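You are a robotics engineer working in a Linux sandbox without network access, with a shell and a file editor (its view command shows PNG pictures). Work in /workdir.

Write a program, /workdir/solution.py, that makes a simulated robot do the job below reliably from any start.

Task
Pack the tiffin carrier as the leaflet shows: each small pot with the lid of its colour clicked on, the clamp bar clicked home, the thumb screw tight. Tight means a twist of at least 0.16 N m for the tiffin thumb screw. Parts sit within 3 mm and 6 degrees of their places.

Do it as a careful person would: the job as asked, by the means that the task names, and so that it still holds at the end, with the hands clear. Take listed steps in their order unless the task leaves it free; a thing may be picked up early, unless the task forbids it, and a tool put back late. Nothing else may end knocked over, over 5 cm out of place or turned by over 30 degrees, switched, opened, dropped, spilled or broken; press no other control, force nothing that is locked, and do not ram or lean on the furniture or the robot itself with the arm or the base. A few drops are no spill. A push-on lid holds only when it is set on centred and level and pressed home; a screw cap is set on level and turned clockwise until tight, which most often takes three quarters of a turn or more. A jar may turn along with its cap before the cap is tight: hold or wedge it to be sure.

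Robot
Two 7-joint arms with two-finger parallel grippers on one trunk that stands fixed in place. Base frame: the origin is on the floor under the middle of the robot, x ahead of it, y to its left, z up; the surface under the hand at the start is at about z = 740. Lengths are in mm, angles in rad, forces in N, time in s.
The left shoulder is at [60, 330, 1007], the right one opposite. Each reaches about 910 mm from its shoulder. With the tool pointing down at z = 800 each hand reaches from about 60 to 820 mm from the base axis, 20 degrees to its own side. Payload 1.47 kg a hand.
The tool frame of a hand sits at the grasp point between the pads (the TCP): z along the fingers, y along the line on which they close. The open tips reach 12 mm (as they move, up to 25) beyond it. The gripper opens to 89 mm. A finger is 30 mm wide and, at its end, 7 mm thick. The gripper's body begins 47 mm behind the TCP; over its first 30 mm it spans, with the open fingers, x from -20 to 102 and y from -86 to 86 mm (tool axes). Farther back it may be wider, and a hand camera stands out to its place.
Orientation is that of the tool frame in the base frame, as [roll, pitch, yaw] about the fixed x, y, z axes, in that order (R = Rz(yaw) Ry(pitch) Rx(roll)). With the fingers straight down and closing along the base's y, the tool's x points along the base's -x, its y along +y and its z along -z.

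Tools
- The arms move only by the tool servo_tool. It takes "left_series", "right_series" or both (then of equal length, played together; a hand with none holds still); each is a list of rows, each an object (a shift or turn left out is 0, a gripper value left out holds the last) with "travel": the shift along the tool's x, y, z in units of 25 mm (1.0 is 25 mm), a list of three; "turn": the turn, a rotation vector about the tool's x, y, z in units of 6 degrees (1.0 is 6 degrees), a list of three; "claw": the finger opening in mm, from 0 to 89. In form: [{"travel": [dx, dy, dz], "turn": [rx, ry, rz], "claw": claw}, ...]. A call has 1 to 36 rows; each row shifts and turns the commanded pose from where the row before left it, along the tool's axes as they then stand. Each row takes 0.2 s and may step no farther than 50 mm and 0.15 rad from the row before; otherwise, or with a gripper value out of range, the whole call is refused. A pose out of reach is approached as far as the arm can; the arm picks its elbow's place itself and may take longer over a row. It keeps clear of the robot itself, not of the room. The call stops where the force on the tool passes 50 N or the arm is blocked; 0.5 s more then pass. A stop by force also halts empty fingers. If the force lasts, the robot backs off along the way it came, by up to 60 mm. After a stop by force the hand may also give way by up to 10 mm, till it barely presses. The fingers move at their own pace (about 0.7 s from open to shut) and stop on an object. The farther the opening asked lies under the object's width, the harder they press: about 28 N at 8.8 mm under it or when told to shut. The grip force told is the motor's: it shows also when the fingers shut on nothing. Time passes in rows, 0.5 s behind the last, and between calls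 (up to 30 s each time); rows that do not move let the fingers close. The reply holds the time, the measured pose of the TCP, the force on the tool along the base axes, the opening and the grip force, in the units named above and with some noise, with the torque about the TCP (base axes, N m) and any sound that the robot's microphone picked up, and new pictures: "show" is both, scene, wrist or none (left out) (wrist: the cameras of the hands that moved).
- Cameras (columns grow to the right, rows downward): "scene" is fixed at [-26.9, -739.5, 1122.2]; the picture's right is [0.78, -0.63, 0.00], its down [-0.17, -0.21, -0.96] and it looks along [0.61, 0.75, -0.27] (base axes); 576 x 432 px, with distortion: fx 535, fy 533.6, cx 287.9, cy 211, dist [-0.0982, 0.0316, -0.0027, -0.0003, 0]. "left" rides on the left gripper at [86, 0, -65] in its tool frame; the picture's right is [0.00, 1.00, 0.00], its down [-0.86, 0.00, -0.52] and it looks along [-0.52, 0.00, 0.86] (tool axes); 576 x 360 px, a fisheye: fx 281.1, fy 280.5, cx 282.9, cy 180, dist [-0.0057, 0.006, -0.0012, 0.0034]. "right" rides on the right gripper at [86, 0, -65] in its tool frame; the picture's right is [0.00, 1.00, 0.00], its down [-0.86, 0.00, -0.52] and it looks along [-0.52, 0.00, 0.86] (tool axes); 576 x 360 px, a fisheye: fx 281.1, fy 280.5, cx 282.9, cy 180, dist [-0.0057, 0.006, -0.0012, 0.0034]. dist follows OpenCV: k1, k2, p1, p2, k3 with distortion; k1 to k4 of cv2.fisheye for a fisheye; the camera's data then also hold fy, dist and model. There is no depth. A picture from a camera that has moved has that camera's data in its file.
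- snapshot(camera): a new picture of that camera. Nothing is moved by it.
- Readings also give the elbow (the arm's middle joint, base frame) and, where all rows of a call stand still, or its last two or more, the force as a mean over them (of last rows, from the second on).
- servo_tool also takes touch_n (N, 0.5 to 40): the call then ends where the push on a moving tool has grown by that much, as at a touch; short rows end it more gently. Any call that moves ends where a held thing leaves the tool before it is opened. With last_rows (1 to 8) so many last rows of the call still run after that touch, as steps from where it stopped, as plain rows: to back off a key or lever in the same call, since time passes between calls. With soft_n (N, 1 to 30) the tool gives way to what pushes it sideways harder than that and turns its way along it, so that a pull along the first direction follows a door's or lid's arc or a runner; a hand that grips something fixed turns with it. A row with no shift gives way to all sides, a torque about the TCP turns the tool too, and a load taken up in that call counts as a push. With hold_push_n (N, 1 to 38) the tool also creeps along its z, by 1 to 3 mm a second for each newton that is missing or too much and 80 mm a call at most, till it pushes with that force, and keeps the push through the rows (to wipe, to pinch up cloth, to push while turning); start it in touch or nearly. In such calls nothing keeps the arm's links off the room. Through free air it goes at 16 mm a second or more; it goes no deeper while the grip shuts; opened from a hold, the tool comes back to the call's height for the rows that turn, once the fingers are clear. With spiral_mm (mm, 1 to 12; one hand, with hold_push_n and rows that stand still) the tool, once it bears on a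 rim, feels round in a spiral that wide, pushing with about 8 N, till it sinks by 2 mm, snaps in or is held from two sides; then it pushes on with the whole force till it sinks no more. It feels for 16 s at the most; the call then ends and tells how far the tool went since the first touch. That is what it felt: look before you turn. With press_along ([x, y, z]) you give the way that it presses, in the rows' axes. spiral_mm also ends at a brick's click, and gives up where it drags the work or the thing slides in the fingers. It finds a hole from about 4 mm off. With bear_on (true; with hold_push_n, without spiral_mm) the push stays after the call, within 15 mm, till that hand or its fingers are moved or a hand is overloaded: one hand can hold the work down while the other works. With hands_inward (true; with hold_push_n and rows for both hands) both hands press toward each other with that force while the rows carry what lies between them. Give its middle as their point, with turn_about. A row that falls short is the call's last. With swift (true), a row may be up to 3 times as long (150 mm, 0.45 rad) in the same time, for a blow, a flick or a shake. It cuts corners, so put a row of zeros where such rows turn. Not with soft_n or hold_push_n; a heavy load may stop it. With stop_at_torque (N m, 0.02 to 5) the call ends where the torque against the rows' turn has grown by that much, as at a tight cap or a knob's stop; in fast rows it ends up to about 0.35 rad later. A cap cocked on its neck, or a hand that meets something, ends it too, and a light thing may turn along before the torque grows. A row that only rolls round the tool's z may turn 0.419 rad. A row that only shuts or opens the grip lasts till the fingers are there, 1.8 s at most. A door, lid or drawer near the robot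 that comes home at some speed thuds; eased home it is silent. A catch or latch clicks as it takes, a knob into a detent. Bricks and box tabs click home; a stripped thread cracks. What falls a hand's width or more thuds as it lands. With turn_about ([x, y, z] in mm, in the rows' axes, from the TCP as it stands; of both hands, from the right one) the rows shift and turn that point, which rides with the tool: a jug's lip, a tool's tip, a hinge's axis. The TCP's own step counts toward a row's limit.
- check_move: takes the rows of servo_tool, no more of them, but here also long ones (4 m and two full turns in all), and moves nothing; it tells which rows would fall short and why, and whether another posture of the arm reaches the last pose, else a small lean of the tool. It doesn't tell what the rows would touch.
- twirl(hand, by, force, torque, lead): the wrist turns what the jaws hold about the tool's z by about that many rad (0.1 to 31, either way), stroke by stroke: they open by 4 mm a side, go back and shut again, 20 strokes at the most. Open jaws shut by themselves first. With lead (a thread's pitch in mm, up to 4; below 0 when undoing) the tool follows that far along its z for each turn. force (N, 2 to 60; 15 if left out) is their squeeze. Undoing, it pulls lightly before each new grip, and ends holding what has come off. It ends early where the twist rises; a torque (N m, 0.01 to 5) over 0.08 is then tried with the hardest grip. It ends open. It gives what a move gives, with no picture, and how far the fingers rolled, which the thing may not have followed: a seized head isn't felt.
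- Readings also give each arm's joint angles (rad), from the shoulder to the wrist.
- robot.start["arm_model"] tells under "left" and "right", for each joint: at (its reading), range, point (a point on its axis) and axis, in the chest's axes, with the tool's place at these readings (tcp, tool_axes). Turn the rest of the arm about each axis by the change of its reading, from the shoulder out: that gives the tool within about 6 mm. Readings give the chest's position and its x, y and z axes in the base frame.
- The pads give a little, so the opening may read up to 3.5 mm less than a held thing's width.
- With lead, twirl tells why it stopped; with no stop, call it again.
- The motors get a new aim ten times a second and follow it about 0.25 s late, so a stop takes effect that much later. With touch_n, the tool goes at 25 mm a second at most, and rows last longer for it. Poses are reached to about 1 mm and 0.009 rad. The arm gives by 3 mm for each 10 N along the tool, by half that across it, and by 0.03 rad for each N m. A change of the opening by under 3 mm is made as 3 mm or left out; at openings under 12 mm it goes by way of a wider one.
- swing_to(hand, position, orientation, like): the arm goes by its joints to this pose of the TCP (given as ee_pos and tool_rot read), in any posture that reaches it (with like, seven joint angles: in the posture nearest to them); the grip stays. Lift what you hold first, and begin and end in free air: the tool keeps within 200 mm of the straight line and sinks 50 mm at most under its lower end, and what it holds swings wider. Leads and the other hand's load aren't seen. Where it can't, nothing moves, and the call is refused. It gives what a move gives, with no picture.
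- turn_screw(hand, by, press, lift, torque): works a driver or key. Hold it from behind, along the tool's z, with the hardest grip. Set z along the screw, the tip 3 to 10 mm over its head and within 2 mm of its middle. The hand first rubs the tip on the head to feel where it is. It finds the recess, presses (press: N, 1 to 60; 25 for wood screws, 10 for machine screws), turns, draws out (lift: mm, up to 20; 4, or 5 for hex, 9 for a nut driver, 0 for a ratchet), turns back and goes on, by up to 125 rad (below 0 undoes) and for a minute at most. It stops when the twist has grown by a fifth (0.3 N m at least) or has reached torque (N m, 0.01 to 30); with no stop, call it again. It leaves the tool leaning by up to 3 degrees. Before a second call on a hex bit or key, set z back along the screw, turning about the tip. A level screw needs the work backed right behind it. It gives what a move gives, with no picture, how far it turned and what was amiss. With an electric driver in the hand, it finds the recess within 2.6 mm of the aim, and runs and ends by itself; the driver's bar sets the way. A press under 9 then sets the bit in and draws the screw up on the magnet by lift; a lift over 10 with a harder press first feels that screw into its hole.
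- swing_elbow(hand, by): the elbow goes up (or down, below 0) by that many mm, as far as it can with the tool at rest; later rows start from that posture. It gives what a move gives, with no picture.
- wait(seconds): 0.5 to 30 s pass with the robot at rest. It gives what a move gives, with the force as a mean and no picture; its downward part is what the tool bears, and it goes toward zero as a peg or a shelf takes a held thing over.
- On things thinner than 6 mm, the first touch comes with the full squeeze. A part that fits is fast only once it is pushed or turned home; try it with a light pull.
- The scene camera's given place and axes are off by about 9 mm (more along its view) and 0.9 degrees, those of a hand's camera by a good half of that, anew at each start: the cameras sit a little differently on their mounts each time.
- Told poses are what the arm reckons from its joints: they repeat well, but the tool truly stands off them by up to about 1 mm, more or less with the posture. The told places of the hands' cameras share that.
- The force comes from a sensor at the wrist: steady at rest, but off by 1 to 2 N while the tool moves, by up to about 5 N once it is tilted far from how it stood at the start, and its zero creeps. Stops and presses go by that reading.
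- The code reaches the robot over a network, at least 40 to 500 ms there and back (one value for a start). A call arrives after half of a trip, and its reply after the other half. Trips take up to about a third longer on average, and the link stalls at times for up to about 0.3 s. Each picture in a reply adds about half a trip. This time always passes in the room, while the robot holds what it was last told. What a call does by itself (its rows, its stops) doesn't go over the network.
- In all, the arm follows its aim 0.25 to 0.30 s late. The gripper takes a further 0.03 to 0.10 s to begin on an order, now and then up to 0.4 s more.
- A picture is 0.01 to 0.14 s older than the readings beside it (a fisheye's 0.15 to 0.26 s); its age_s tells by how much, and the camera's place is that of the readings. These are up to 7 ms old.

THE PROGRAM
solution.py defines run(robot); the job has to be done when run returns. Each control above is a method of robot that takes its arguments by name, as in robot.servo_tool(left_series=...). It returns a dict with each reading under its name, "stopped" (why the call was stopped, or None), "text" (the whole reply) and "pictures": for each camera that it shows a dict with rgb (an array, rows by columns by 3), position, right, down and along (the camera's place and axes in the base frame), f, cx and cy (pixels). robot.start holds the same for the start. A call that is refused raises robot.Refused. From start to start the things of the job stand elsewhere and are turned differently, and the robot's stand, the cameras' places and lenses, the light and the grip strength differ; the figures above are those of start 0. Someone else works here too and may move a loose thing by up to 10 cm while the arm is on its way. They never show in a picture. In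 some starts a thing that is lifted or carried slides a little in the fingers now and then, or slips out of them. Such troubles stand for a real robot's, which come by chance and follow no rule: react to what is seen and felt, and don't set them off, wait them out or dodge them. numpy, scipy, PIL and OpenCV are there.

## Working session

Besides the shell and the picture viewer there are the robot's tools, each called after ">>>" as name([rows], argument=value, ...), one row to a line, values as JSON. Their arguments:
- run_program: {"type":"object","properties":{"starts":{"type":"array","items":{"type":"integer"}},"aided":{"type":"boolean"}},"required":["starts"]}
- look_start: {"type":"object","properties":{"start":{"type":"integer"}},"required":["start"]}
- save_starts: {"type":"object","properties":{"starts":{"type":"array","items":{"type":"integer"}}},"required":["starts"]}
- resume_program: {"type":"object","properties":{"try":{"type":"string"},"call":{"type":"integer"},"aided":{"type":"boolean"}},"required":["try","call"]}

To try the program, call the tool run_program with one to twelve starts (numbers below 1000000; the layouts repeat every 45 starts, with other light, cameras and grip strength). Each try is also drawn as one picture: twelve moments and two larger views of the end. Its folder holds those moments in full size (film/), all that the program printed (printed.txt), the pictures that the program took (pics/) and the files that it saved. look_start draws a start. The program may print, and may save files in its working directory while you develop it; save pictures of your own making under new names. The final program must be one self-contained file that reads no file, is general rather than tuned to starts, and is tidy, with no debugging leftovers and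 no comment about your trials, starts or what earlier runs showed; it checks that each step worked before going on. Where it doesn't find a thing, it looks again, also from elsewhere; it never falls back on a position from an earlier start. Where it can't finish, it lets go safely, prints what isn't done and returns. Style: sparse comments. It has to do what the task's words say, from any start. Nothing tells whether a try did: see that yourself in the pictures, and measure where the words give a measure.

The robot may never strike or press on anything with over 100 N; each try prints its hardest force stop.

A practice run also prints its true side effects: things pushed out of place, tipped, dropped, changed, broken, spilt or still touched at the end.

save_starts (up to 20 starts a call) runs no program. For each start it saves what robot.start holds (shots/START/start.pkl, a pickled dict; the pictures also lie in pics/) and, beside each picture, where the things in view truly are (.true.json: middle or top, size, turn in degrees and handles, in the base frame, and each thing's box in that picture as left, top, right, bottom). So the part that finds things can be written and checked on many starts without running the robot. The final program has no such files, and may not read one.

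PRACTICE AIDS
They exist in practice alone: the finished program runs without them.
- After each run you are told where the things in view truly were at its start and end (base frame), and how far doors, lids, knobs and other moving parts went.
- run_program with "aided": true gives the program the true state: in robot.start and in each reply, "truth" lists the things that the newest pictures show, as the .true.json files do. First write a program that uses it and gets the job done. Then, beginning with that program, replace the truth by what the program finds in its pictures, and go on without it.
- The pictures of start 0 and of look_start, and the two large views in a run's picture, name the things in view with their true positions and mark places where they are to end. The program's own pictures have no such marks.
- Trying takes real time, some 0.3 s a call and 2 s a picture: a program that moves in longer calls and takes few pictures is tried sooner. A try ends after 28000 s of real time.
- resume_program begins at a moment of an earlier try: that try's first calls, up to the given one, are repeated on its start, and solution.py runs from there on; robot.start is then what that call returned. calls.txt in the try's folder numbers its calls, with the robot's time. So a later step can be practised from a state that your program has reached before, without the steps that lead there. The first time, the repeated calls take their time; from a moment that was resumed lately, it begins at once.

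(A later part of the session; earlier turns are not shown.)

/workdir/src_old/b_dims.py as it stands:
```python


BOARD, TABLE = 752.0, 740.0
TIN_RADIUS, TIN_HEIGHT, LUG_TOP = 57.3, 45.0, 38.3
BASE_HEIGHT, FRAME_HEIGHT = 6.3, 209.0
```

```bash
    def fetch(self, thing):
        for _ in range(4):
            if self.take(thing):
                return self.hold
            self.set_aside()
        raise Trouble(f'the {thing.name} could not be gripped the right way')

    def carry(self, p, R):
        """Over everything, to where the thing has this pose."""
        hold, arm = self.hold, self.arm
        hand, axes = hold.hand(p, R)
        height = max(arm.p[2] + 972 - (hold.pose[0] + hold.thing.hull() @ hold.pose[1].T)[:, 2].min(), CRUISE - 5)
        if axes[2, 2] > -0.8:
            height = 1060
            arm.rise(height)
            arm.move(arm.within(at((arm.p + hand) / 2, height)), down(yaw_of(axes)), step=30)
        arm.rise(height)
        arm.move(arm.within(at(hand, max(hand[2], height - 25 * (axes[2, 2] > -0.8)))), axes, step=30)

    def lower(self, p, R, gates, force, slack=2.5):
        """Down onto a place, set right at some heights above it; tells whether the thing got there."""
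        hold, arm = self.hold, self.arm
        hand, axes = hold.hand(p, R)
        for gate in gates:
            if any(arm.feel(hand + UP * gate, axes, 3, force + k) and arm.p[2] > hand[2] + gate + 1 for k in (1,)) \
                    and arm.feel(hand + UP * gate, axes, 1, force + 2):
                return False
            arm.settle(hand + UP * gate, axes)
        for extra in (0, 2):
            arm.feel(hand - UP * 7, axes, 0.7, force + extra)
            if arm.p[2] < hand[2] + slack:
                return arm.p[2] > hand[2] - 4.5
        return False

    def release(self, opening):
        hold, self.hold = self.hold, None
        hold.thing.p, hold.thing.R = hold.pose
        self.arm.grip(opening)

    def set_aside(self):
        """Sets what the hand holds on a free spot of the board, so that it can be taken afresh."""
        hold, arm, scene = self.hold, self.arm, self.scene
        thing, here = hold.thing, hold.pose[0]
        blocks = scene.blocks([thing])
        spots = (scene.board.p + ground(np.zeros(3), BOARD_HALF - 45)[::8, ::8] @ scene.board.R.T).reshape(-1, 3)
        room = (norm(spots[:, None, :2] - blocks[:, :2], axis=2) - blocks[:, 3]).min(1) - thing.radius
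        merit = np.minimum(room, 45) + np.minimum(norm((spots - scene.frame.p)[:, :2], axis=1) - thing.radius, 150) / 2 \
            - norm(spots - here, axis=1) / 30 + np.minimum([arm.spare(spot + UP * 250) for spot in spots], 0)
        lying = isinstance(thing, Screw)
        flip = -np.sign(hold.R[0, 2]) if lying else 0
        if lying and hold.R[2, 2] > 0.5:
            flip = -1
        offers = []
        for spot in spots[np.argsort(-merit)[:8]]:
            for roll in (-np.pi / 2, np.pi / 2):
                R = spin(bearing(spot - arm.shoulder) + np.pi + roll) @ turn([0, flip * np.pi / 2, 0])
                if not thing.round:
                    R = spin(yaw_of(R) - yaw_of(align(hold.R[:, 2], -UP) @ hold.R.T.T))
                p = spot + UP * (14.8 if lying else 0)
                hand, axes = hold.hand(p, R)
                offers.append((min(scene.clearance(hand + hand_points(thing.width + 12) @ axes.T, blocks), 10)
                               - len(offers) / 10 - angle_between(arm.R, axes), p, R))
        _, p, R = max(offers, key=lambda offer: offer[0])
        self.carry(p, R)
        hand, axes = hold.hand(p + UP * 60, R)
        arm.move(hand, axes)
        self.lower(p, R, [8], 4, 6)
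        self.release(hold.width + 12)
        thing.p, thing.R = at(thing.p, p[2]), R
        arm.move(arm.p + UP * 45, step=10)

    def put(self, place, gates, force=2.0, slack=2.5):
        """Brings what the hand holds to its place in the carrier, looking at both before it goes down."""
        hold, arm = self.hold, self.arm
        for _ in range(4):
            p, R = place()
            self.carry(at(p, 972 + 31 * isinstance(hold.thing, Screw)), R)
            view = arm.look()
            hold.measure(view)
            if self.scene.follow_carrier([hold.mask(view)]) and self.lower(*place(), gates, force, slack):
                return
        raise Trouble(f'the {hold.thing.name} does not go into its place')

    def look_in(self, yaw=np.pi):
        """A view into the top of the carrier, which is measured again."""
        arm = self.arm
        arm.rise(990, 12)
        arm.move(arm.within(at(self.scene.frame.p + 40 * heading(yaw), 995)), down(yaw), claw=70)
        view = arm.look()
        self.scene.follow_carrier([view])
        return view

    def press(self, forces):
        """Pushes harder and harder till something snaps."""
        return any('snap' in self.arm.rows([{}] * 5, hold_push_n=force)['text'] for force in forces)

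    def easy_yaw(self, arm, p, yaw):
        """This yaw or its opposite, whichever the wrist takes more easily."""
        return min((yaw, yaw + np.pi), key=lambda yaw: abs(arm.roll(p, down(yaw))))

    # the leaflet's steps

    def stack(self, tin):
        scene, frame = self.scene, self.scene.frame
        hold, arm = self.fetch(tin), self.arm
        level = BOARD + BASE_HEIGHT if scene.top is frame else scene.top.p[2] + TIN_PITCH

        def effort(R):
            hand, axes = hold.hand(at(frame.p, 972), frame.R @ R)
            return max(abs(arm.roll(hand, axes)), 2.2) * 1000 - arm.spare(hand)

        half_turn = min((np.eye(3), spin(np.pi)), key=effort)
        self.put(lambda: (at(frame.p, level), frame.R @ half_turn), [964 - level, 10], 5, 3)
        self.release(16)
        arm.rise(CRUISE)
        view = arm.look()
        fit = tin.fit([view], at(frame.p, level), frame.R, reaches=(5, 3, 2))
        if fit.score < 0.45 or norm((fit.p - frame.p)[:2]) > 4:
            raise Trouble(f'the {tin.name} does not sit in the frame')
        tin.take(fit)
        scene.pack(tin)
        scene.measure_frame([view])

    def compartment(self, angle, radius=COMPARTMENT):
        """The middle of a compartment's floor; angle 0 is the one nearest to the robot."""
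        return self.scene.tins[-1].p + UP * TIN_FLOOR + radius * self.outward(angle)

    def outward(self, angle):
        return self.scene.frame.R @ heading(angle - np.pi / 2)

    def fetch_for(self, thing, angle, inward):
        """Takes a thing so that the fingers' middle lies this much nearer to the tin's middle; gives the hand's yaw."""
        arm = self.arm_for(thing.p)
        yaw = self.easy_yaw(arm, self.compartment(angle), bearing(self.outward(angle)))
        thing.offset = inward * down(yaw)[:, 0] @ self.outward(angle)
        self.fetch(thing)
        return yaw

    def set_pot(self, pot, angle):
        yaw = self.fetch_for(pot, angle, 6)
        self.put(lambda: (self.compartment(angle), spin(yaw)), [47, 4])
        self.release(39)
        fit = Fit([self.look_in()], pot_rim, self.compartment(angle), None, 'xy', (6, 3, 2))
        if fit.score < 0.35:
            raise Trouble(f'the {pot.name} is not seen in its place')
        pot.take(fit)
        self.scene.pack(pot)

    def close_pot(self, cap, pot, angle):
        yaw = self.fetch_for(cap, angle, 5)
        self.put(lambda: (pot.p + UP * 16, spin(yaw)), [31, 11])
        self.release(44)
        arm = self.arm
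        self.scene.pack(cap)
        arm.move(arm.p + UP * 22, step=8)
        arm.grip(0)
        over = pot.p + UP * (16 + cap.height + tip_depth(0))
        arm.settle(over + UP * 6, down(yaw))
        arm.feel(over - UP * 6, down(yaw), 1, 2)
        if not self.press((12, 16, 20, 25, 30, 36)):
            raise Trouble(f'the {cap.name} has not clicked on')
        arm.move(arm.p + UP * 15, step=5)
        fit = cap.fit([self.look_in()], pot.p + UP * 15.5, reaches=(6, 3, 2))
        cap.take(fit)

    def set_laddoo(self, laddoo, angle):
        yaw = self.fetch_for(laddoo, angle, -1)
        hold = self.hold
        self.put(lambda: (self.compartment(angle, 34 + (spin(yaw) @ hold.R.T @ hold.p) @ self.outward(angle)), spin(yaw)), [50, 4])
        self.release(36)
        fit = laddoo.fit([self.look_in()], self.compartment(angle), reaches=(6, 3, 2))
        laddoo.take(fit)
        self.scene.pack(laddoo)

    def set_lid(self, lid):
        scene, tin = self.scene, self.scene.tins[-1]
        self.fetch(lid)
        self.put(lambda: (tin.p + UP * TIN_PITCH, spin(np.pi)), [46, 9], 3)
        self.release(35)
        scene.pack(lid)
        views = [self.look_in(yaw) for yaw in (np.pi, np.pi - 0.7 * self.arm.sign)]
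        scene.measure_frame(views)

    def clamp(self, bar):
        scene, frame = self.scene, self.scene.frame
        hold, arm = self.fetch(bar), self.arm
        half_turn = min((np.eye(3), spin(np.pi)), key=lambda R: abs(arm.roll(*hold.hand(frame.p, frame.R @ R))))
        self.put(lambda: (frame.p + UP * 198, frame.R @ half_turn), [14], 3)
        if not self.press((10, 14, 18, 22)):
            raise Trouble(f'the {bar.name} has not clicked home')
        self.release(34)
        scene.pack(bar)
        arm.rise(1030, 12)
        arm.move(arm.within(at(bar.p + 40 * heading(yaw_of(arm.R)), 1035)), claw=70)
        bar.take(bar.fit([arm.look()], frame.p + UP * 197, bar.R))

    def start_screw(self, screw):
        scene, bar = self.scene, self.scene.bar
        self.fetch(screw)
        arm = self.arm
        yaw = bearing(bar.p - arm.shoulder) - rad(60) * arm.sign + np.pi
        self.put(lambda: (bar.p + UP * 34.3, spin(yaw)), [16], 3, 5)
        self.release(45)
        scene.pack(screw)
        arm.move(arm.p + UP * 50, step=15)
        arm.move(arm.within(at(arm.p, 1060)), down(yaw))

    def tighten(self, screw):
        arm = self.arm
        arm.move(arm.within(at(screw.p, 1050)), down(np.pi), claw=50)
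        screw.take(Fit([arm.look()], screw_head, screw.p))
        hand = screw.p + UP * 18.7
        arm.settle(hand + UP * 18, arm.R)
        arm.feel(hand, arm.R, 3, 4)
        for _ in range(6):
            if arm.call('twirl', hand=arm.side, by=18, force=15, torque=0.21, lead=1.25)['stopped']:
                break
        arm.rise(1040, 10)

    def steps(self):
        scene = self.scene
        sides = (0, np.pi)
        return ([('the frame found', self.survey, ())]
                + [(f'the {tin.name} in the frame', self.stack, (tin,)) for tin in scene.tins]
                + [(f'the {pot.name} in the divided tin', self.set_pot, (pot, side)) for pot, side in zip(scene.pots, sides)]
                + [(f'the {cap.name} clicked on', self.close_pot, (cap, pot, side)) for cap, pot, side in zip(scene.caps, scene.pots, sides)]
                + [(f'the {laddoo.name} in the divided tin', self.set_laddoo, (laddoo, side + np.pi / 2)) for laddoo, side in zip(scene.laddoos, sides)]
                + [('the lid on', self.set_lid, (scene.lid,)), ('the clamp bar clicked home', self.clamp, (scene.bar,)),
                   ('the thumb screw in the bar', self.start_screw, (scene.screw,)), ('the thumb screw tight', self.tighten, (scene.screw,))])


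def run(robot):
    job = Job(robot)
    for words, step, args in job.steps():
        step(*args)
    job.park()
EOF
cat > dev/dbg.py <<'EOF'


# ======== dev wrapper
import pickle, base64, time, traceback
np.set_printoptions(precision=1, suppress=True, linewidth=220)
SHOTS=[]; TRUTH={}; LOG=open('log.txt','w'); NCALL=[0]
def log(*a): print(*a,file=LOG); LOG.flush()
def both(*a): print(*a); log(*a)
_call=Arm.call
def call(self,control,**args):
    r=_call(self,control,**args); NCALL[0]+=1
    seen=set()
    for t in r.get('truth') or []:
        if t['name'] not in seen: TRUTH[t['name']]=[]
        seen.add(t['name']); TRUTH[t['name']].append(t)
    n=len(args.get(self.side+'_series',[]))
    extra=[l[:110] for l in r['text'].split('\n') if not l.startswith(('left_','right_','chest','clock','stopped','stops so','picture')) and 'joints allow' not in l and l.strip()]
    log(f"  c{NCALL[0]} {self.side[0]} {control[:5]} n{n}",{k:v for k,v in args.items() if 'series' not in k and k!='hand'} or '','p',self.p,'yaw %.0f lean %.0f'%(np.degrees(wrap(yaw_of(self.R))),np.degrees(np.arccos(np.clip(-self.R[2,2],-1,1)))),'F',self.force,'w',self.width,self.reading('grasp_force'),'q7 %.1f'%self.q[6],(r['stopped'] or '')[:90],extra or '')
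    if args.get('show'):
        pic=dict(r['pictures'][self.side])
        SHOTS.append(dict(tag=f'c{NCALL[0]}',side=self.side,pic=pic,p=self.p,R=self.R,w=self.width,truth=r.get('truth'),mount=self.mount.copy(),wood=self.wood))
        log('  shot',len(SHOTS)-1)
    return r
Arm.call=call
NAME={'lid':'tiffin lid','clamp bar':'tiffin clamp bar','thumb screw':'tiffin thumb screw','frame':'tiffin frame','first laddoo':'laddoo','second laddoo':'laddoo'}
def err(t,p=None,R=None):
    p=t.p if p is None else p; R=t.R if R is None else R
    if p is None: return 'MISSING'
    c=p+R[:,2]*{Screw:-12,Bar:8,Frame:104}.get(type(t),t.height/2)
    tilt=np.degrees(np.arccos(np.clip(R[2,2],-1,1)))
    ts=TRUTH.get(NAME.get(t.name,t.name))
    if not ts: return f'{p} tilt {tilt:.0f}'
    x=min(ts,key=lambda x:norm((x['centre']-c)[:2]))
    dy=wrap(np.degrees(bearing(R[:,0]))-x['yaw'],180) if isinstance(t,(Tin,Bar,Frame)) else 0
    return f"{p} err {c-x['centre']} dyaw {dy:.1f} tilt {tilt:.0f}/{x['tilt']}"
def wrapm(cls,name,after):
    f=getattr(cls,name)
    def g(self,*a,**k):
        r=f(self,*a,**k); after(self,r,*a,**k); return r
    setattr(cls,name,g)
wrapm(Thing,'take',lambda s,r,fit:log('    take',s.name,err(s),'sc %.2f n %d'%(fit.score,fit.count)))
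wrapm(Hold,'measure',lambda s,r,v:log('    hold',s.thing.name,s.p,np.degrees(rotvec(DOWN@s.R)),err(s.thing,*s.pose)))
wrapm(Job,'choose_grasp',lambda s,g,arm,t,f:log('    grasp',t.name,g.p,'yaw %.0f lean %.0f'%(np.degrees(wrap(yaw_of(g.R))),np.degrees(np.arcsin(g.R[2,0]))),g.direct,'room %.1f'%s.scene.clearance(g.p+hand_points(g.opening)@g.R.T,s.scene.blocks([t]))))
wrapm(Scene,'still_there',lambda s,r,t,v:r or log('    NOT THERE',t.name,err(t)))
wrapm(Scene,'search',lambda s,r,ts,*a,**k:log('    search',[t.name for t in ts] if len(ts)<3 else 'all','missing',[t.name for t in r]))
wrapm(Scene,'follow_carrier',lambda s,r,v:log('    carrier',r,s.top.name,err(s.top)))
wrapm(Job,'lower',lambda s,r,p,*a:log('    lower',r,'want',p,'got',s.hold.pose[0]))
for nm in ('hunt','set_aside'):
    def mk(nm,f):
        def g(self,*a): both('  !!',nm,*[getattr(x,'name','') for x in a]); return f(self,*a)
        return g
    setattr(Job,nm,mk(nm,getattr(Job,nm)))
_init=Trouble.__init__
Trouble.__init__=lambda s,*a:(both('  !! TROUBLE',NCALL[0],str(a[0])[:100]),_init(s,*a))[1]
def dump(job):
    b=job.scene.board
    if b is not None: b.marks=[]
    return dict(scene={k:v for k,v in job.scene.__dict__.items()},arms=[(a.mount,a.wood) for a in job.arms],arm=job.arm and job.arm.side)
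def plain(job):
    s=job.scene; allt=[s.frame]+s.tins+s.pots+s.caps+s.laddoos+[s.lid,s.bar,s.screw]
    return dict(things={t.name:(t.p,t.R) for t in allt},packed=[t.name for t in s.packed],board=(s.board.p,s.board.R),arms=[(a.mount,a.wood) for a in job.arms],arm=job.arm and job.arm.side)
def restore(job,d):
    s=job.scene; allt={t.name:t for t in [s.frame]+s.loose}
    for n,(p,R) in d['things'].items(): allt[n].p,allt[n].R=p,R
    for n in d['packed']: s.pack(allt[n])
    s.board=Fit([],board_shape,*d['board'])
    for a,(m,w) in zip(job.arms,d['arms']): a.mount,a.wood=m,w
    job.arm={'left':job.left,'right':job.right,None:None}[d['arm']]
STATES={}
_steps=Job.steps
def steps(job):
    out=[]; L=_steps(job); first=0
    if RESUME:
        first,c,d=pickle.loads(base64.b64decode(RESUME)); restore(job,d); NCALL[0]=c
    for k,(words,f,args) in enumerate(L):
        def g(*a,k=k,f=f,words=words):
            log('STEP',k,words); t=time.time()
            r=f(*a)
            STATES[k+1]=(k+1,NCALL[0],plain(job)); pickle.dump(STATES,open('states.pkl','wb'))
            if k==0:
                for a_ in job.arms: log('    mount',a_.mount*[573,573,573,10,10,10,1000]/10)
                for t_ in [job.scene.frame]+job.scene.loose: log('    found',t_.name,err(t_))
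            log('DONE',k,'call',NCALL[0],'%.0fs'%(time.time()-t),err(a[0]) if a else '')
            return r
        if first<=k<LAST: out.append((words,g,args))
    return out
Job.steps=steps
_run=run
def run(robot):
    t=time.time()
    try: _run(robot)
    except Exception: both(traceback.format_exc()[-900:])
    both('steps done',max(STATES,default=0),'calls',NCALL[0],'shots',len(SHOTS),'%.0fs'%(time.time()-t))
    for s in SHOTS: s['pic']={k:v for k,v in s['pic'].items()}
    pickle.dump(SHOTS,open('shots.pkl','wb'))
EOF
cat > dev/mk.py <<'EOF'
import sys,glob,pickle,base64,py_compile
# usage: mk.py final | mk.py [last] [run step]
src=''.join(open(f).read() for f in sorted(glob.glob('/workdir/src/*.py')))
a=sys.argv[1:]
if a!=['final']:
    res=None
    if len(a)>1:
        st=pickle.load(open(glob.glob(f'/workdir/runs/{a[1]}*')[0]+'/states.pkl','rb'))[int(a[2])]
        res=base64.b64encode(pickle.dumps(st)).decode(); print('resume at call',st[1])
    src+=f'\nRESUME={res!r}\nLAST={a[0] if a else 99}\n'+open('/workdir/dev/dbg.py').read()
open('/workdir/solution.py','w').write(src); py_compile.compile('/workdir/solution.py',doraise=True)
EOF
python3 dev/mk.py && python3 -m pyflakes solution.py 2>&1 | head; sed -i 's/^        wrong=.*$/        wrong=[]/' dev/det5.py; sed -i 's/ or t.score<.55//; s/,t.score),/,0),/' dev/det3.py; OMP_NUM_THREADS=1 python3 dev/det3.py "[13,14]" v
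```

```text
python3.13: No module named pyflakes
13 board [-50.19  -0.06   0.  ] 0.64 [ 1.46  0.41 15.13  0.94]
   left [-0.49 -0.35  0.27 -2.75 -1.31  0.95 -0.  ] [-0.52 -0.39  0.29 -2.57 -1.14  1.14 -0.06] [0.24 0.3 ]
   right [-0.08  0.12 -0.24 -4.42  5.22  1.81 -0.89] [-0.09  0.08 -0.3  -3.13  5.44  0.77 -0.3 ] [0.24 0.31]
     frame [-0.  -1.5  0. ] yaw -0.1 tilt 0/0 sc 0.00 
     rice tin [-0.8  1.1  0.5] yaw 0.5 tilt 0/0 sc 0.00 
     dal tin [-1.5  0.6  0.5] yaw 0.5 tilt 0/0 sc 0.00 
     egg curry tin [-0.4 -1.3  1.9] yaw -0.0 tilt 11/11 sc 0.00 
     divided tin [ 0.3 -1.9  0.5] yaw 0.4 tilt 0/0 sc 0.00 
     pickle pot [-1.2 -1.5  0. ] yaw 0.0 tilt 0/0 sc 0.00 
     chutney pot [-0.8 -1.4  0. ] yaw 0.0 tilt 0/0 sc 0.00 
     pickle pot lid [-0.5 -1.7 -0.2] yaw 0.0 tilt 0/0 sc 0.00 
     chutney pot lid [ 0.3 -2.  -0.2] yaw 0.0 tilt 0/0 sc 0.00 
   ! first laddoo [-1.  -1.6  2.4] yaw 0.0 tilt 0/0 sc 0.00 
     second laddoo [-0.8 -1.2  0. ] yaw 0.0 tilt 0/0 sc 0.00 
     lid [-0.3 -1.4  0. ] yaw 0.0 tilt 0/0 sc 0.00 
     clamp bar [-0.8 -1.   1.4] yaw 0.3 tilt 0/0 sc 0.00 
   ! thumb screw [ -8.3 -23.1  -0.2] yaw 0.0 tilt 90/90 sc 0.00 
14 board [-50.     0.41   0.  ] 0.73 [ 1.21  0.34 12.26  1.07]
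   left [-0.32 -0.14 -0.62 -4.53 -5.16  9.86 -0.16] [-0.34 -0.13 -0.66 -4.31 -5.26  9.56 -0.06] [0.32 0.35]
   right [-0.09  0.27 -0.2  -6.91 -2.99 10.43 -0.41] [-0.18  0.31 -0.24 -5.68 -3.16  9.26  0.  ] [0.26 0.33]
     frame [0.3 0.3 0. ] yaw 0.2 tilt 0/0 sc 0.00 
     rice tin [-0.1 -0.4  0.5] yaw 0.1 tilt 0/0 sc 0.00 
     dal tin [ 0.1 -0.4  0.5] yaw -0.0 tilt 0/0 sc 0.00 
     egg curry tin [-0.2  0.1 -0.4] yaw -0.9 tilt 12/12 sc 0.00 
     divided tin [ 0.1 -0.4  0.5] yaw -0.3 tilt 0/0 sc 0.00 
     pickle pot [-0.2  0.6  0. ] yaw 0.0 tilt 0/0 sc 0.00 
     chutney pot [ 0.2 -0.5  0. ] yaw 0.0 tilt 0/0 sc 0.00 
     pickle pot lid [ 0.8  0.3 -0.2] yaw 0.0 tilt 0/0 sc 0.00 
     chutney pot lid [ 0.7 -0.1 -0.2] yaw 0.0 tilt 0/0 sc 0.00 
     first laddoo [-0.1  0.2  0. ] yaw 0.0 tilt 0/0 sc 0.00 
     second laddoo [ 0.1 -0.   0. ] yaw 0.0 tilt 0/0 sc 0.00 
     lid [0.6 0.2 0. ] yaw 0.0 tilt 0/0 sc 0.00 
     clamp bar [ 0.2 -0.1  0. ] yaw -0.1 tilt 0/0 sc 0.00 
     thumb screw [-0.3 -0.3  0.5] yaw 0.0 tilt 66/66 sc 0.00 
```

```bash
cd /workdir && ls && wc -l src/*.py && cat dev/mk.py && cat dev/dbg.py
```

```text
__pycache__
dev
pics
runs
shots
solution.py
src
src_old
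start0
   72 src/a_head.py
    9 src/b_dims.py
  144 src/c_arm.py
  207 src/d_view.py
   86 src/e_shapes.py
   72 src/f_maps.py
  225 src/g_things.py
  213 src/h_scene.py
  422 src/m_job.py
 1450 total
import sys,glob,pickle,base64,py_compile
# usage: mk.py final | mk.py [last] [run step]
src=''.join(open(f).read() for f in sorted(glob.glob('/workdir/src/*.py')))
a=sys.argv[1:]
if a!=['final']:
    res=None
    if len(a)>1:
        st=pickle.load(open(glob.glob(f'/workdir/runs/{a[1]}*')[0]+'/states.pkl','rb'))[int(a[2])]
        res=base64.b64encode(pickle.dumps(st)).decode(); print('resume at call',st[1])
    src+=f'\nRESUME={res!r}\nLAST={a[0] if a else 99}\n'+open('/workdir/dev/dbg.py').read()
open('/workdir/solution.py','w').write(src); py_compile.compile('/workdir/solution.py',doraise=True)


# ======== dev wrapper
import pickle, base64, time, traceback
np.set_printoptions(precision=1, suppress=True, linewidth=220)
SHOTS=[]; TRUTH={}; LOG=open('log.txt','w'); NCALL=[0]
def log(*a): print(*a,file=LOG); LOG.flush()
def both(*a): print(*a); log(*a)
_call=Arm.call
def call(self,control,**args):
    r=_call(self,control,**args); NCALL[0]+=1
    seen=set()
    for t in r.get('truth') or []:
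        if t['name'] not in seen: TRUTH[t['name']]=[]
        seen.add(t['name']); TRUTH[t['name']].append(t)
    n=len(args.get(self.side+'_series',[]))
    extra=[l[:110] for l in r['text'].split('\n') if not l.startswith(('left_','right_','chest','clock','stopped','stops so','picture')) and 'joints allow' not in l and l.strip()]
    log(f"  c{NCALL[0]} {self.side[0]} {control[:5]} n{n}",{k:v for k,v in args.items() if 'series' not in k and k!='hand'} or '','p',self.p,'yaw %.0f lean %.0f'%(np.degrees(wrap(yaw_of(self.R))),np.degrees(np.arccos(np.clip(-self.R[2,2],-1,1)))),'F',self.force,'w',self.width,self.reading('grasp_force'),'q7 %.1f'%self.q[6],(r['stopped'] or '')[:90],extra or '')
    if args.get('show'):
        pic=dict(r['pictures'][self.side])
        SHOTS.append(dict(tag=f'c{NCALL[0]}',side=self.side,pic=pic,p=self.p,R=self.R,w=self.width,truth=r.get('truth'),mount=self.mount.copy(),wood=self.wood))
        log('  shot',len(SHOTS)-1)
    return r
Arm.call=call
NAME={'lid':'tiffin lid','clamp bar':'tiffin clamp bar','thumb screw':'tiffin thumb screw','frame':'tiffin frame','first laddoo':'laddoo','second laddoo':'laddoo'}
def err(t,p=None,R=None):
    p=t.p if p is None else p; R=t.R if R is None else R
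    if p is None: return 'MISSING'
    c=p+R[:,2]*{Screw:-12,Bar:8,Frame:104}.get(type(t),t.height/2)
    tilt=np.degrees(np.arccos(np.clip(R[2,2],-1,1)))
    ts=TRUTH.get(NAME.get(t.name,t.name))
    if not ts: return f'{p} tilt {tilt:.0f}'
    x=min(ts,key=lambda x:norm((x['centre']-c)[:2]))
    dy=wrap(np.degrees(bearing(R[:,0]))-x['yaw'],180) if isinstance(t,(Tin,Bar,Frame)) else 0
    return f"{p} err {c-x['centre']} dyaw {dy:.1f} tilt {tilt:.0f}/{x['tilt']}"
def wrapm(cls,name,after):
    f=getattr(cls,name)
    def g(self,*a,**k):
        r=f(self,*a,**k); after(self,r,*a,**k); return r
    setattr(cls,name,g)
wrapm(Thing,'take',lambda s,r,fit:log('    take',s.name,err(s),'sc %.2f n %d'%(fit.score,fit.count)))
wrapm(Hold,'measure',lambda s,r,v:log('    hold',s.thing.name,s.p,np.degrees(rotvec(DOWN@s.R)),err(s.thing,*s.pose)))
wrapm(Job,'choose_grasp',lambda s,g,arm,t,f:log('    grasp',t.name,g.p,'yaw %.0f lean %.0f'%(np.degrees(wrap(yaw_of(g.R))),np.degrees(np.arcsin(g.R[2,0]))),g.direct,'room %.1f'%s.scene.clearance(g.p+hand_points(g.opening)@g.R.T,s.scene.blocks([t]))))
wrapm(Scene,'still_there',lambda s,r,t,v:r or log('    NOT THERE',t.name,err(t)))
wrapm(Scene,'search',lambda s,r,ts,*a,**k:log('    search',[t.name for t in ts] if len(ts)<3 else 'all','missing',[t.name for t in r]))
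wrapm(Scene,'follow_carrier',lambda s,r,v:log('    carrier',r,s.top.name,err(s.top)))
wrapm(Job,'lower',lambda s,r,p,*a:log('    lower',r,'want',p,'got',s.hold.pose[0]))
for nm in ('hunt','set_aside'):
    def mk(nm,f):
        def g(self,*a): both('  !!',nm,*[getattr(x,'name','') for x in a]); return f(self,*a)
        return g
    setattr(Job,nm,mk(nm,getattr(Job,nm)))
_init=Trouble.__init__
Trouble.__init__=lambda s,*a:(both('  !! TROUBLE',NCALL[0],str(a[0])[:100]),_init(s,*a))[1]
def dump(job):
    b=job.scene.board
    if b is not None: b.marks=[]
    return dict(scene={k:v for k,v in job.scene.__dict__.items()},arms=[(a.mount,a.wood) for a in job.arms],arm=job.arm and job.arm.side)
def plain(job):
    s=job.scene; allt=[s.frame]+s.tins+s.pots+s.caps+s.laddoos+[s.lid,s.bar,s.screw]
    return dict(things={t.name:(t.p,t.R) for t in allt},packed=[t.name for t in s.packed],board=(s.board.p,s.board.R),arms=[(a.mount,a.wood) for a in job.arms],arm=job.arm and job.arm.side)
def restore(job,d):
    s=job.scene; allt={t.name:t for t in [s.frame]+s.loose}
    for n,(p,R) in d['things'].items(): allt[n].p,allt[n].R=p,R
    for n in d['packed']: s.pack(allt[n])
    s.board=Fit([],board_shape,*d['board'])
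    for a,(m,w) in zip(job.arms,d['arms']): a.mount,a.wood=m,w
    job.arm={'left':job.left,'right':job.right,None:None}[d['arm']]
STATES={}
_steps=Job.steps
def steps(job):
    out=[]; L=_steps(job); first=0
    if RESUME:
        first,c,d=pickle.loads(base64.b64decode(RESUME)); restore(job,d); NCALL[0]=c
    for k,(words,f,args) in enumerate(L):
        def g(*a,k=k,f=f,words=words):
            log('STEP',k,words); t=time.time()
            r=f(*a)
            STATES[k+1]=(k+1,NCALL[0],plain(job)); pickle.dump(STATES,open('states.pkl','wb'))
            if k==0:
                for a_ in job.arms: log('    mount',a_.mount*[573,573,573,10,10,10,1000]/10)
                for t_ in [job.scene.frame]+job.scene.loose: log('    found',t_.name,err(t_))
            log('DONE',k,'call',NCALL[0],'%.0fs'%(time.time()-t),err(a[0]) if a else '')
            return r
        if first<=k<LAST: out.append((words,g,args))
    return out
Job.steps=steps
_run=run
def run(robot):
    t=time.time()
    try: _run(robot)
    except Exception: both(traceback.format_exc()[-900:])
    both('steps done',max(STATES,default=0),'calls',NCALL[0],'shots',len(SHOTS),'%.0fs'%(time.time()-t))
    for s in SHOTS: s['pic']={k:v for k,v in s['pic'].items()}
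    pickle.dump(SHOTS,open('shots.pkl','wb'))
```

```bash
cd /workdir && cat src/a_head.py src/b_dims.py src/c_arm.py
```

```text
"""Packs the tiffin carrier in the order of its leaflet. Lengths in mm, angles in rad, base frame."""
import copy
from collections import namedtuple
from functools import lru_cache

import cv2
import numpy as np
from scipy.spatial.transform import Rotation

rad, norm = np.radians, np.linalg.norm
UP = np.array([0.0, 0.0, 1.0])
DOWN = np.diag([-1.0, 1.0, -1.0])


class Trouble(Exception):
    """A step has gone wrong; it may be tried again."""


def turn(vector):
    return cv2.Rodrigues(np.asarray(vector, float))[0]


def rotvec(R):
    return Rotation.from_matrix(R).as_rotvec()


def spin(angle):
    return turn(UP * angle)


def heading(angle):
    return np.array([np.cos(angle), np.sin(angle), 0.0])


def bearing(v):
    return np.arctan2(v[1], v[0])


def wrap(angle, period=2 * np.pi):
    return (angle + period / 2) % period - period / 2


def unit(v):
    return v / norm(v)


def at(p, z):
    return np.array([p[0], p[1], z], float)


def down(yaw):
    """Fingers down, the camera looking towards this bearing."""
    return spin(yaw) @ DOWN


def yaw_of(R):
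    return bearing(R[:, 1]) - np.pi / 2


def align(a, b):
    """The smallest turn that takes direction a to direction b."""
    axis = np.cross(a, b)
    return turn(axis / max(norm(axis), 1e-9) * np.arctan2(norm(axis), a @ b))


def angle_between(R, other):
    return norm(rotvec(R.T @ other))


def tip_depth(opening):
    """How far the finger tips reach beyond the TCP."""
    return float(np.interp(opening, [0, 20, 34, 42, 60, 75, 89], [24.4, 25.1, 24.6, 23.8, 21.0, 17.3, 12.2]))


BOARD, TABLE, CRUISE = 752.0, 740.0, 1010.0
TIN_RADIUS, TIN_HEIGHT, TIN_PITCH, TIN_FLOOR, LUG_TOP = 57.3, 45.0, 40.0, 5.0, 38.3
BASE_HEIGHT, FRAME_HEIGHT = 6.3, 209.0
COMPARTMENT = 33.0
# In the frame's axes: the board's middle and half size. In the board's: the screw's holder and the bar's rests.
BOARD_MIDDLE, BOARD_HALF = np.array([0.0, -50.0, 0.0]), np.array([430.0, 165.0])
FIXTURES = [(385, -60, 22, 15), (305, 85, 12, 22), (385, 85, 12, 22)]


# ---------------------------------------------------------------- arms

class Arm:
    def __init__(self, robot, side, state):
        self.robot, self.side, self.state = robot, side, state
        model = robot.start['arm_model'][side]
        chest = np.array(robot.start['chest position'])
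        self.rest, self.limits = np.array(model['at']), np.array(model['range'])
        self.points = np.array(model['point']) + chest
        self.axes = np.array([unit(np.array(a)) for a in model['axis']])
        self.tcp = np.array(model['tcp']) + chest
        self.tool = Rotation.from_matrix(np.array(model['tool_axes']).T).as_matrix()
        self.shoulder, self.sign = self.points[0], 1 if side == 'left' else -1
        self.mount, self.wood = np.zeros(7), WOOD

    def reading(self, name):
        return np.array(self.state[f'{self.side}_{name}'], float)

    p = property(lambda self: self.reading('ee_pos'))
    R = property(lambda self: Rotation.from_euler('xyz', self.reading('tool_rot')).as_matrix())
    q = property(lambda self: self.reading('joint angles'))
    width = property(lambda self: float(self.reading('width')))
    force = property(lambda self: self.reading('ft_force'))

    def call(self, control, **args):
        reply = getattr(self.robot, control)(**args)
        self.state.update(reply)
        return reply

    def roll(self, p, R):
        """The wrist's roll away from the middle of its range."""
        return wrap(yaw_of(R) - bearing(p - self.shoulder) - np.pi)

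    def spare(self, p):
        """How much farther out the hand could reach at this place."""
        return np.interp(p[2], [770, 900, 960, 1030, 1100], [718, 702, 686, 658, 620]) - norm((p - self.shoulder)[:2])

    def within(self, p):
        return p + min(0, self.spare(p)) * heading(bearing(p - self.shoulder))

    def chain(self, q):
        R, t, points, axes = np.eye(3), np.zeros(3), [], []
        for point, axis, change in zip(self.points, self.axes, q - self.rest):
            points.append(R @ point + t)
            axes.append(R @ axis)
            step = turn(axis * change)
            R, t = R @ step, t + R @ (point - step @ point)
        return R @ self.tcp + t, R @ self.tool, np.array(points), np.array(axes)

    def solve(self, p, R, q):
        """Joint angles near q for this pose, the last joint unbounded; None if out of reach."""
        q = q.copy()
        for _ in range(40):
            here, axes_here, points, axes = self.chain(q)
            error = np.r_[(p - here) / 300, rotvec(R @ axes_here.T)]
            if norm(error) < 1e-3:
                return q
            J = np.c_[np.cross(axes, here - points) / 300, axes].T
            step = J.T @ np.linalg.solve(J @ J.T + 2e-3 * np.eye(6), error)
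            q += step * min(1, 0.4 / np.abs(step).max())
            q[:6] = np.clip(q[:6], self.limits[:6, 0], self.limits[:6, 1])
        return None

    def path(self, p, R, step=45.0, laps=0, start=None):
        """Poses along a straight line, the turn split into a lean and a roll about the tool's z."""
        p0, R0 = start or (self.p, self.R)
        lean = rotvec(align(R0[:, 2], R[:, 2]))
        roll = rotvec((turn(lean) @ R0).T @ R)[2] + 2 * np.pi * laps
        n = int(max(1, np.ceil(norm(p - p0) / step), np.ceil(np.hypot(norm(lean), roll) / 0.14)))
        return [(p0 + (p - p0) * s, turn(lean * s) @ R0 @ spin(roll * s)) for s in np.arange(1, n + 1) / n]

    def follow(self, poses, q):
        for p, R in poses[len(poses) % 3 or 3:][::3] + poses[-1:]:
            q = self.solve(p, R, q)
            if q is None:
                break
        return q

    def play(self, poses, claw=None, **options):
        for first in range(0, len(poses), 36):
            p0, R0, rows = self.p, self.R, []
            if first:
                p0, R0 = poses[first - 1]
            for p, R in poses[first:first + 36]:
                rows.append({'travel': (R0.T @ (p - p0) / 25).tolist(), 'turn': (rotvec(R0.T @ R) / rad(6)).tolist()})
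                p0, R0 = p, R
            if claw is not None:
                rows[0]['claw'] = float(claw)
            reply = self.rows(rows, **options)
            if reply['stopped']:
                break
        return reply

    def rows(self, rows, **options):
        return self.call('servo_tool', **{self.side + '_series': rows}, **options)

    def go(self, p, R=None, step=45.0, claw=None, **options):
        """Straight to a pose, rolling the way that keeps the last joint within its range."""
        p, R = np.array(p, float), self.R if R is None else R
        laps = 0
        if angle_between(self.R, R) > 0.1 or norm((p - self.p)[:2]) > 30:
            q = self.follow(self.path(p, R), self.q)
            if q is not None and abs(q[6]) > np.pi:
                _, tool, _, axes = self.chain(q)
                laps = -int(np.sign(q[6] * (axes[6] @ tool[:, 2])))
        return self.play(self.path(p, R, step, laps), claw, **options)

    def move(self, p, R=None, **options):
        """A move through free air."""
        stopped = self.go(p, R, **options)['stopped']
        if stopped:
            raise Trouble(stopped)

    def rise(self, z, step=30.0):
        if self.p[2] < z - 2:
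            if self.spare(at(self.p, z)) < 0 and self.p[2] < 840:
                self.move(at(self.p, 860), step=step)
            self.move(self.within(at(self.p, z)), step=step)

    def travel(self, p, R, **options):
        """Over the carrier to a pose at least as high."""
        self.rise(CRUISE)
        self.move(self.within(p), R, **options)

    def settle(self, p, R):
        for _ in range(4):
            if norm(self.p - p) < 0.5 and angle_between(self.R, R) < 0.006:
                break
            self.move(p, R)

    def feel(self, p, R, step, force):
        """Moves till it touches something; tells whether it did."""
        stopped = self.go(p, R, step=step, touch_n=force)['stopped']
        if stopped and 'as was asked' not in stopped:
            raise Trouble(stopped)
        return bool(stopped)

    def grip(self, opening):
        return self.rows([{'claw': float(np.clip(opening, 0, 89))}])

    def look(self):
        return View(self.rows([{}], show='wrist')['pictures'][self.side], self)
```

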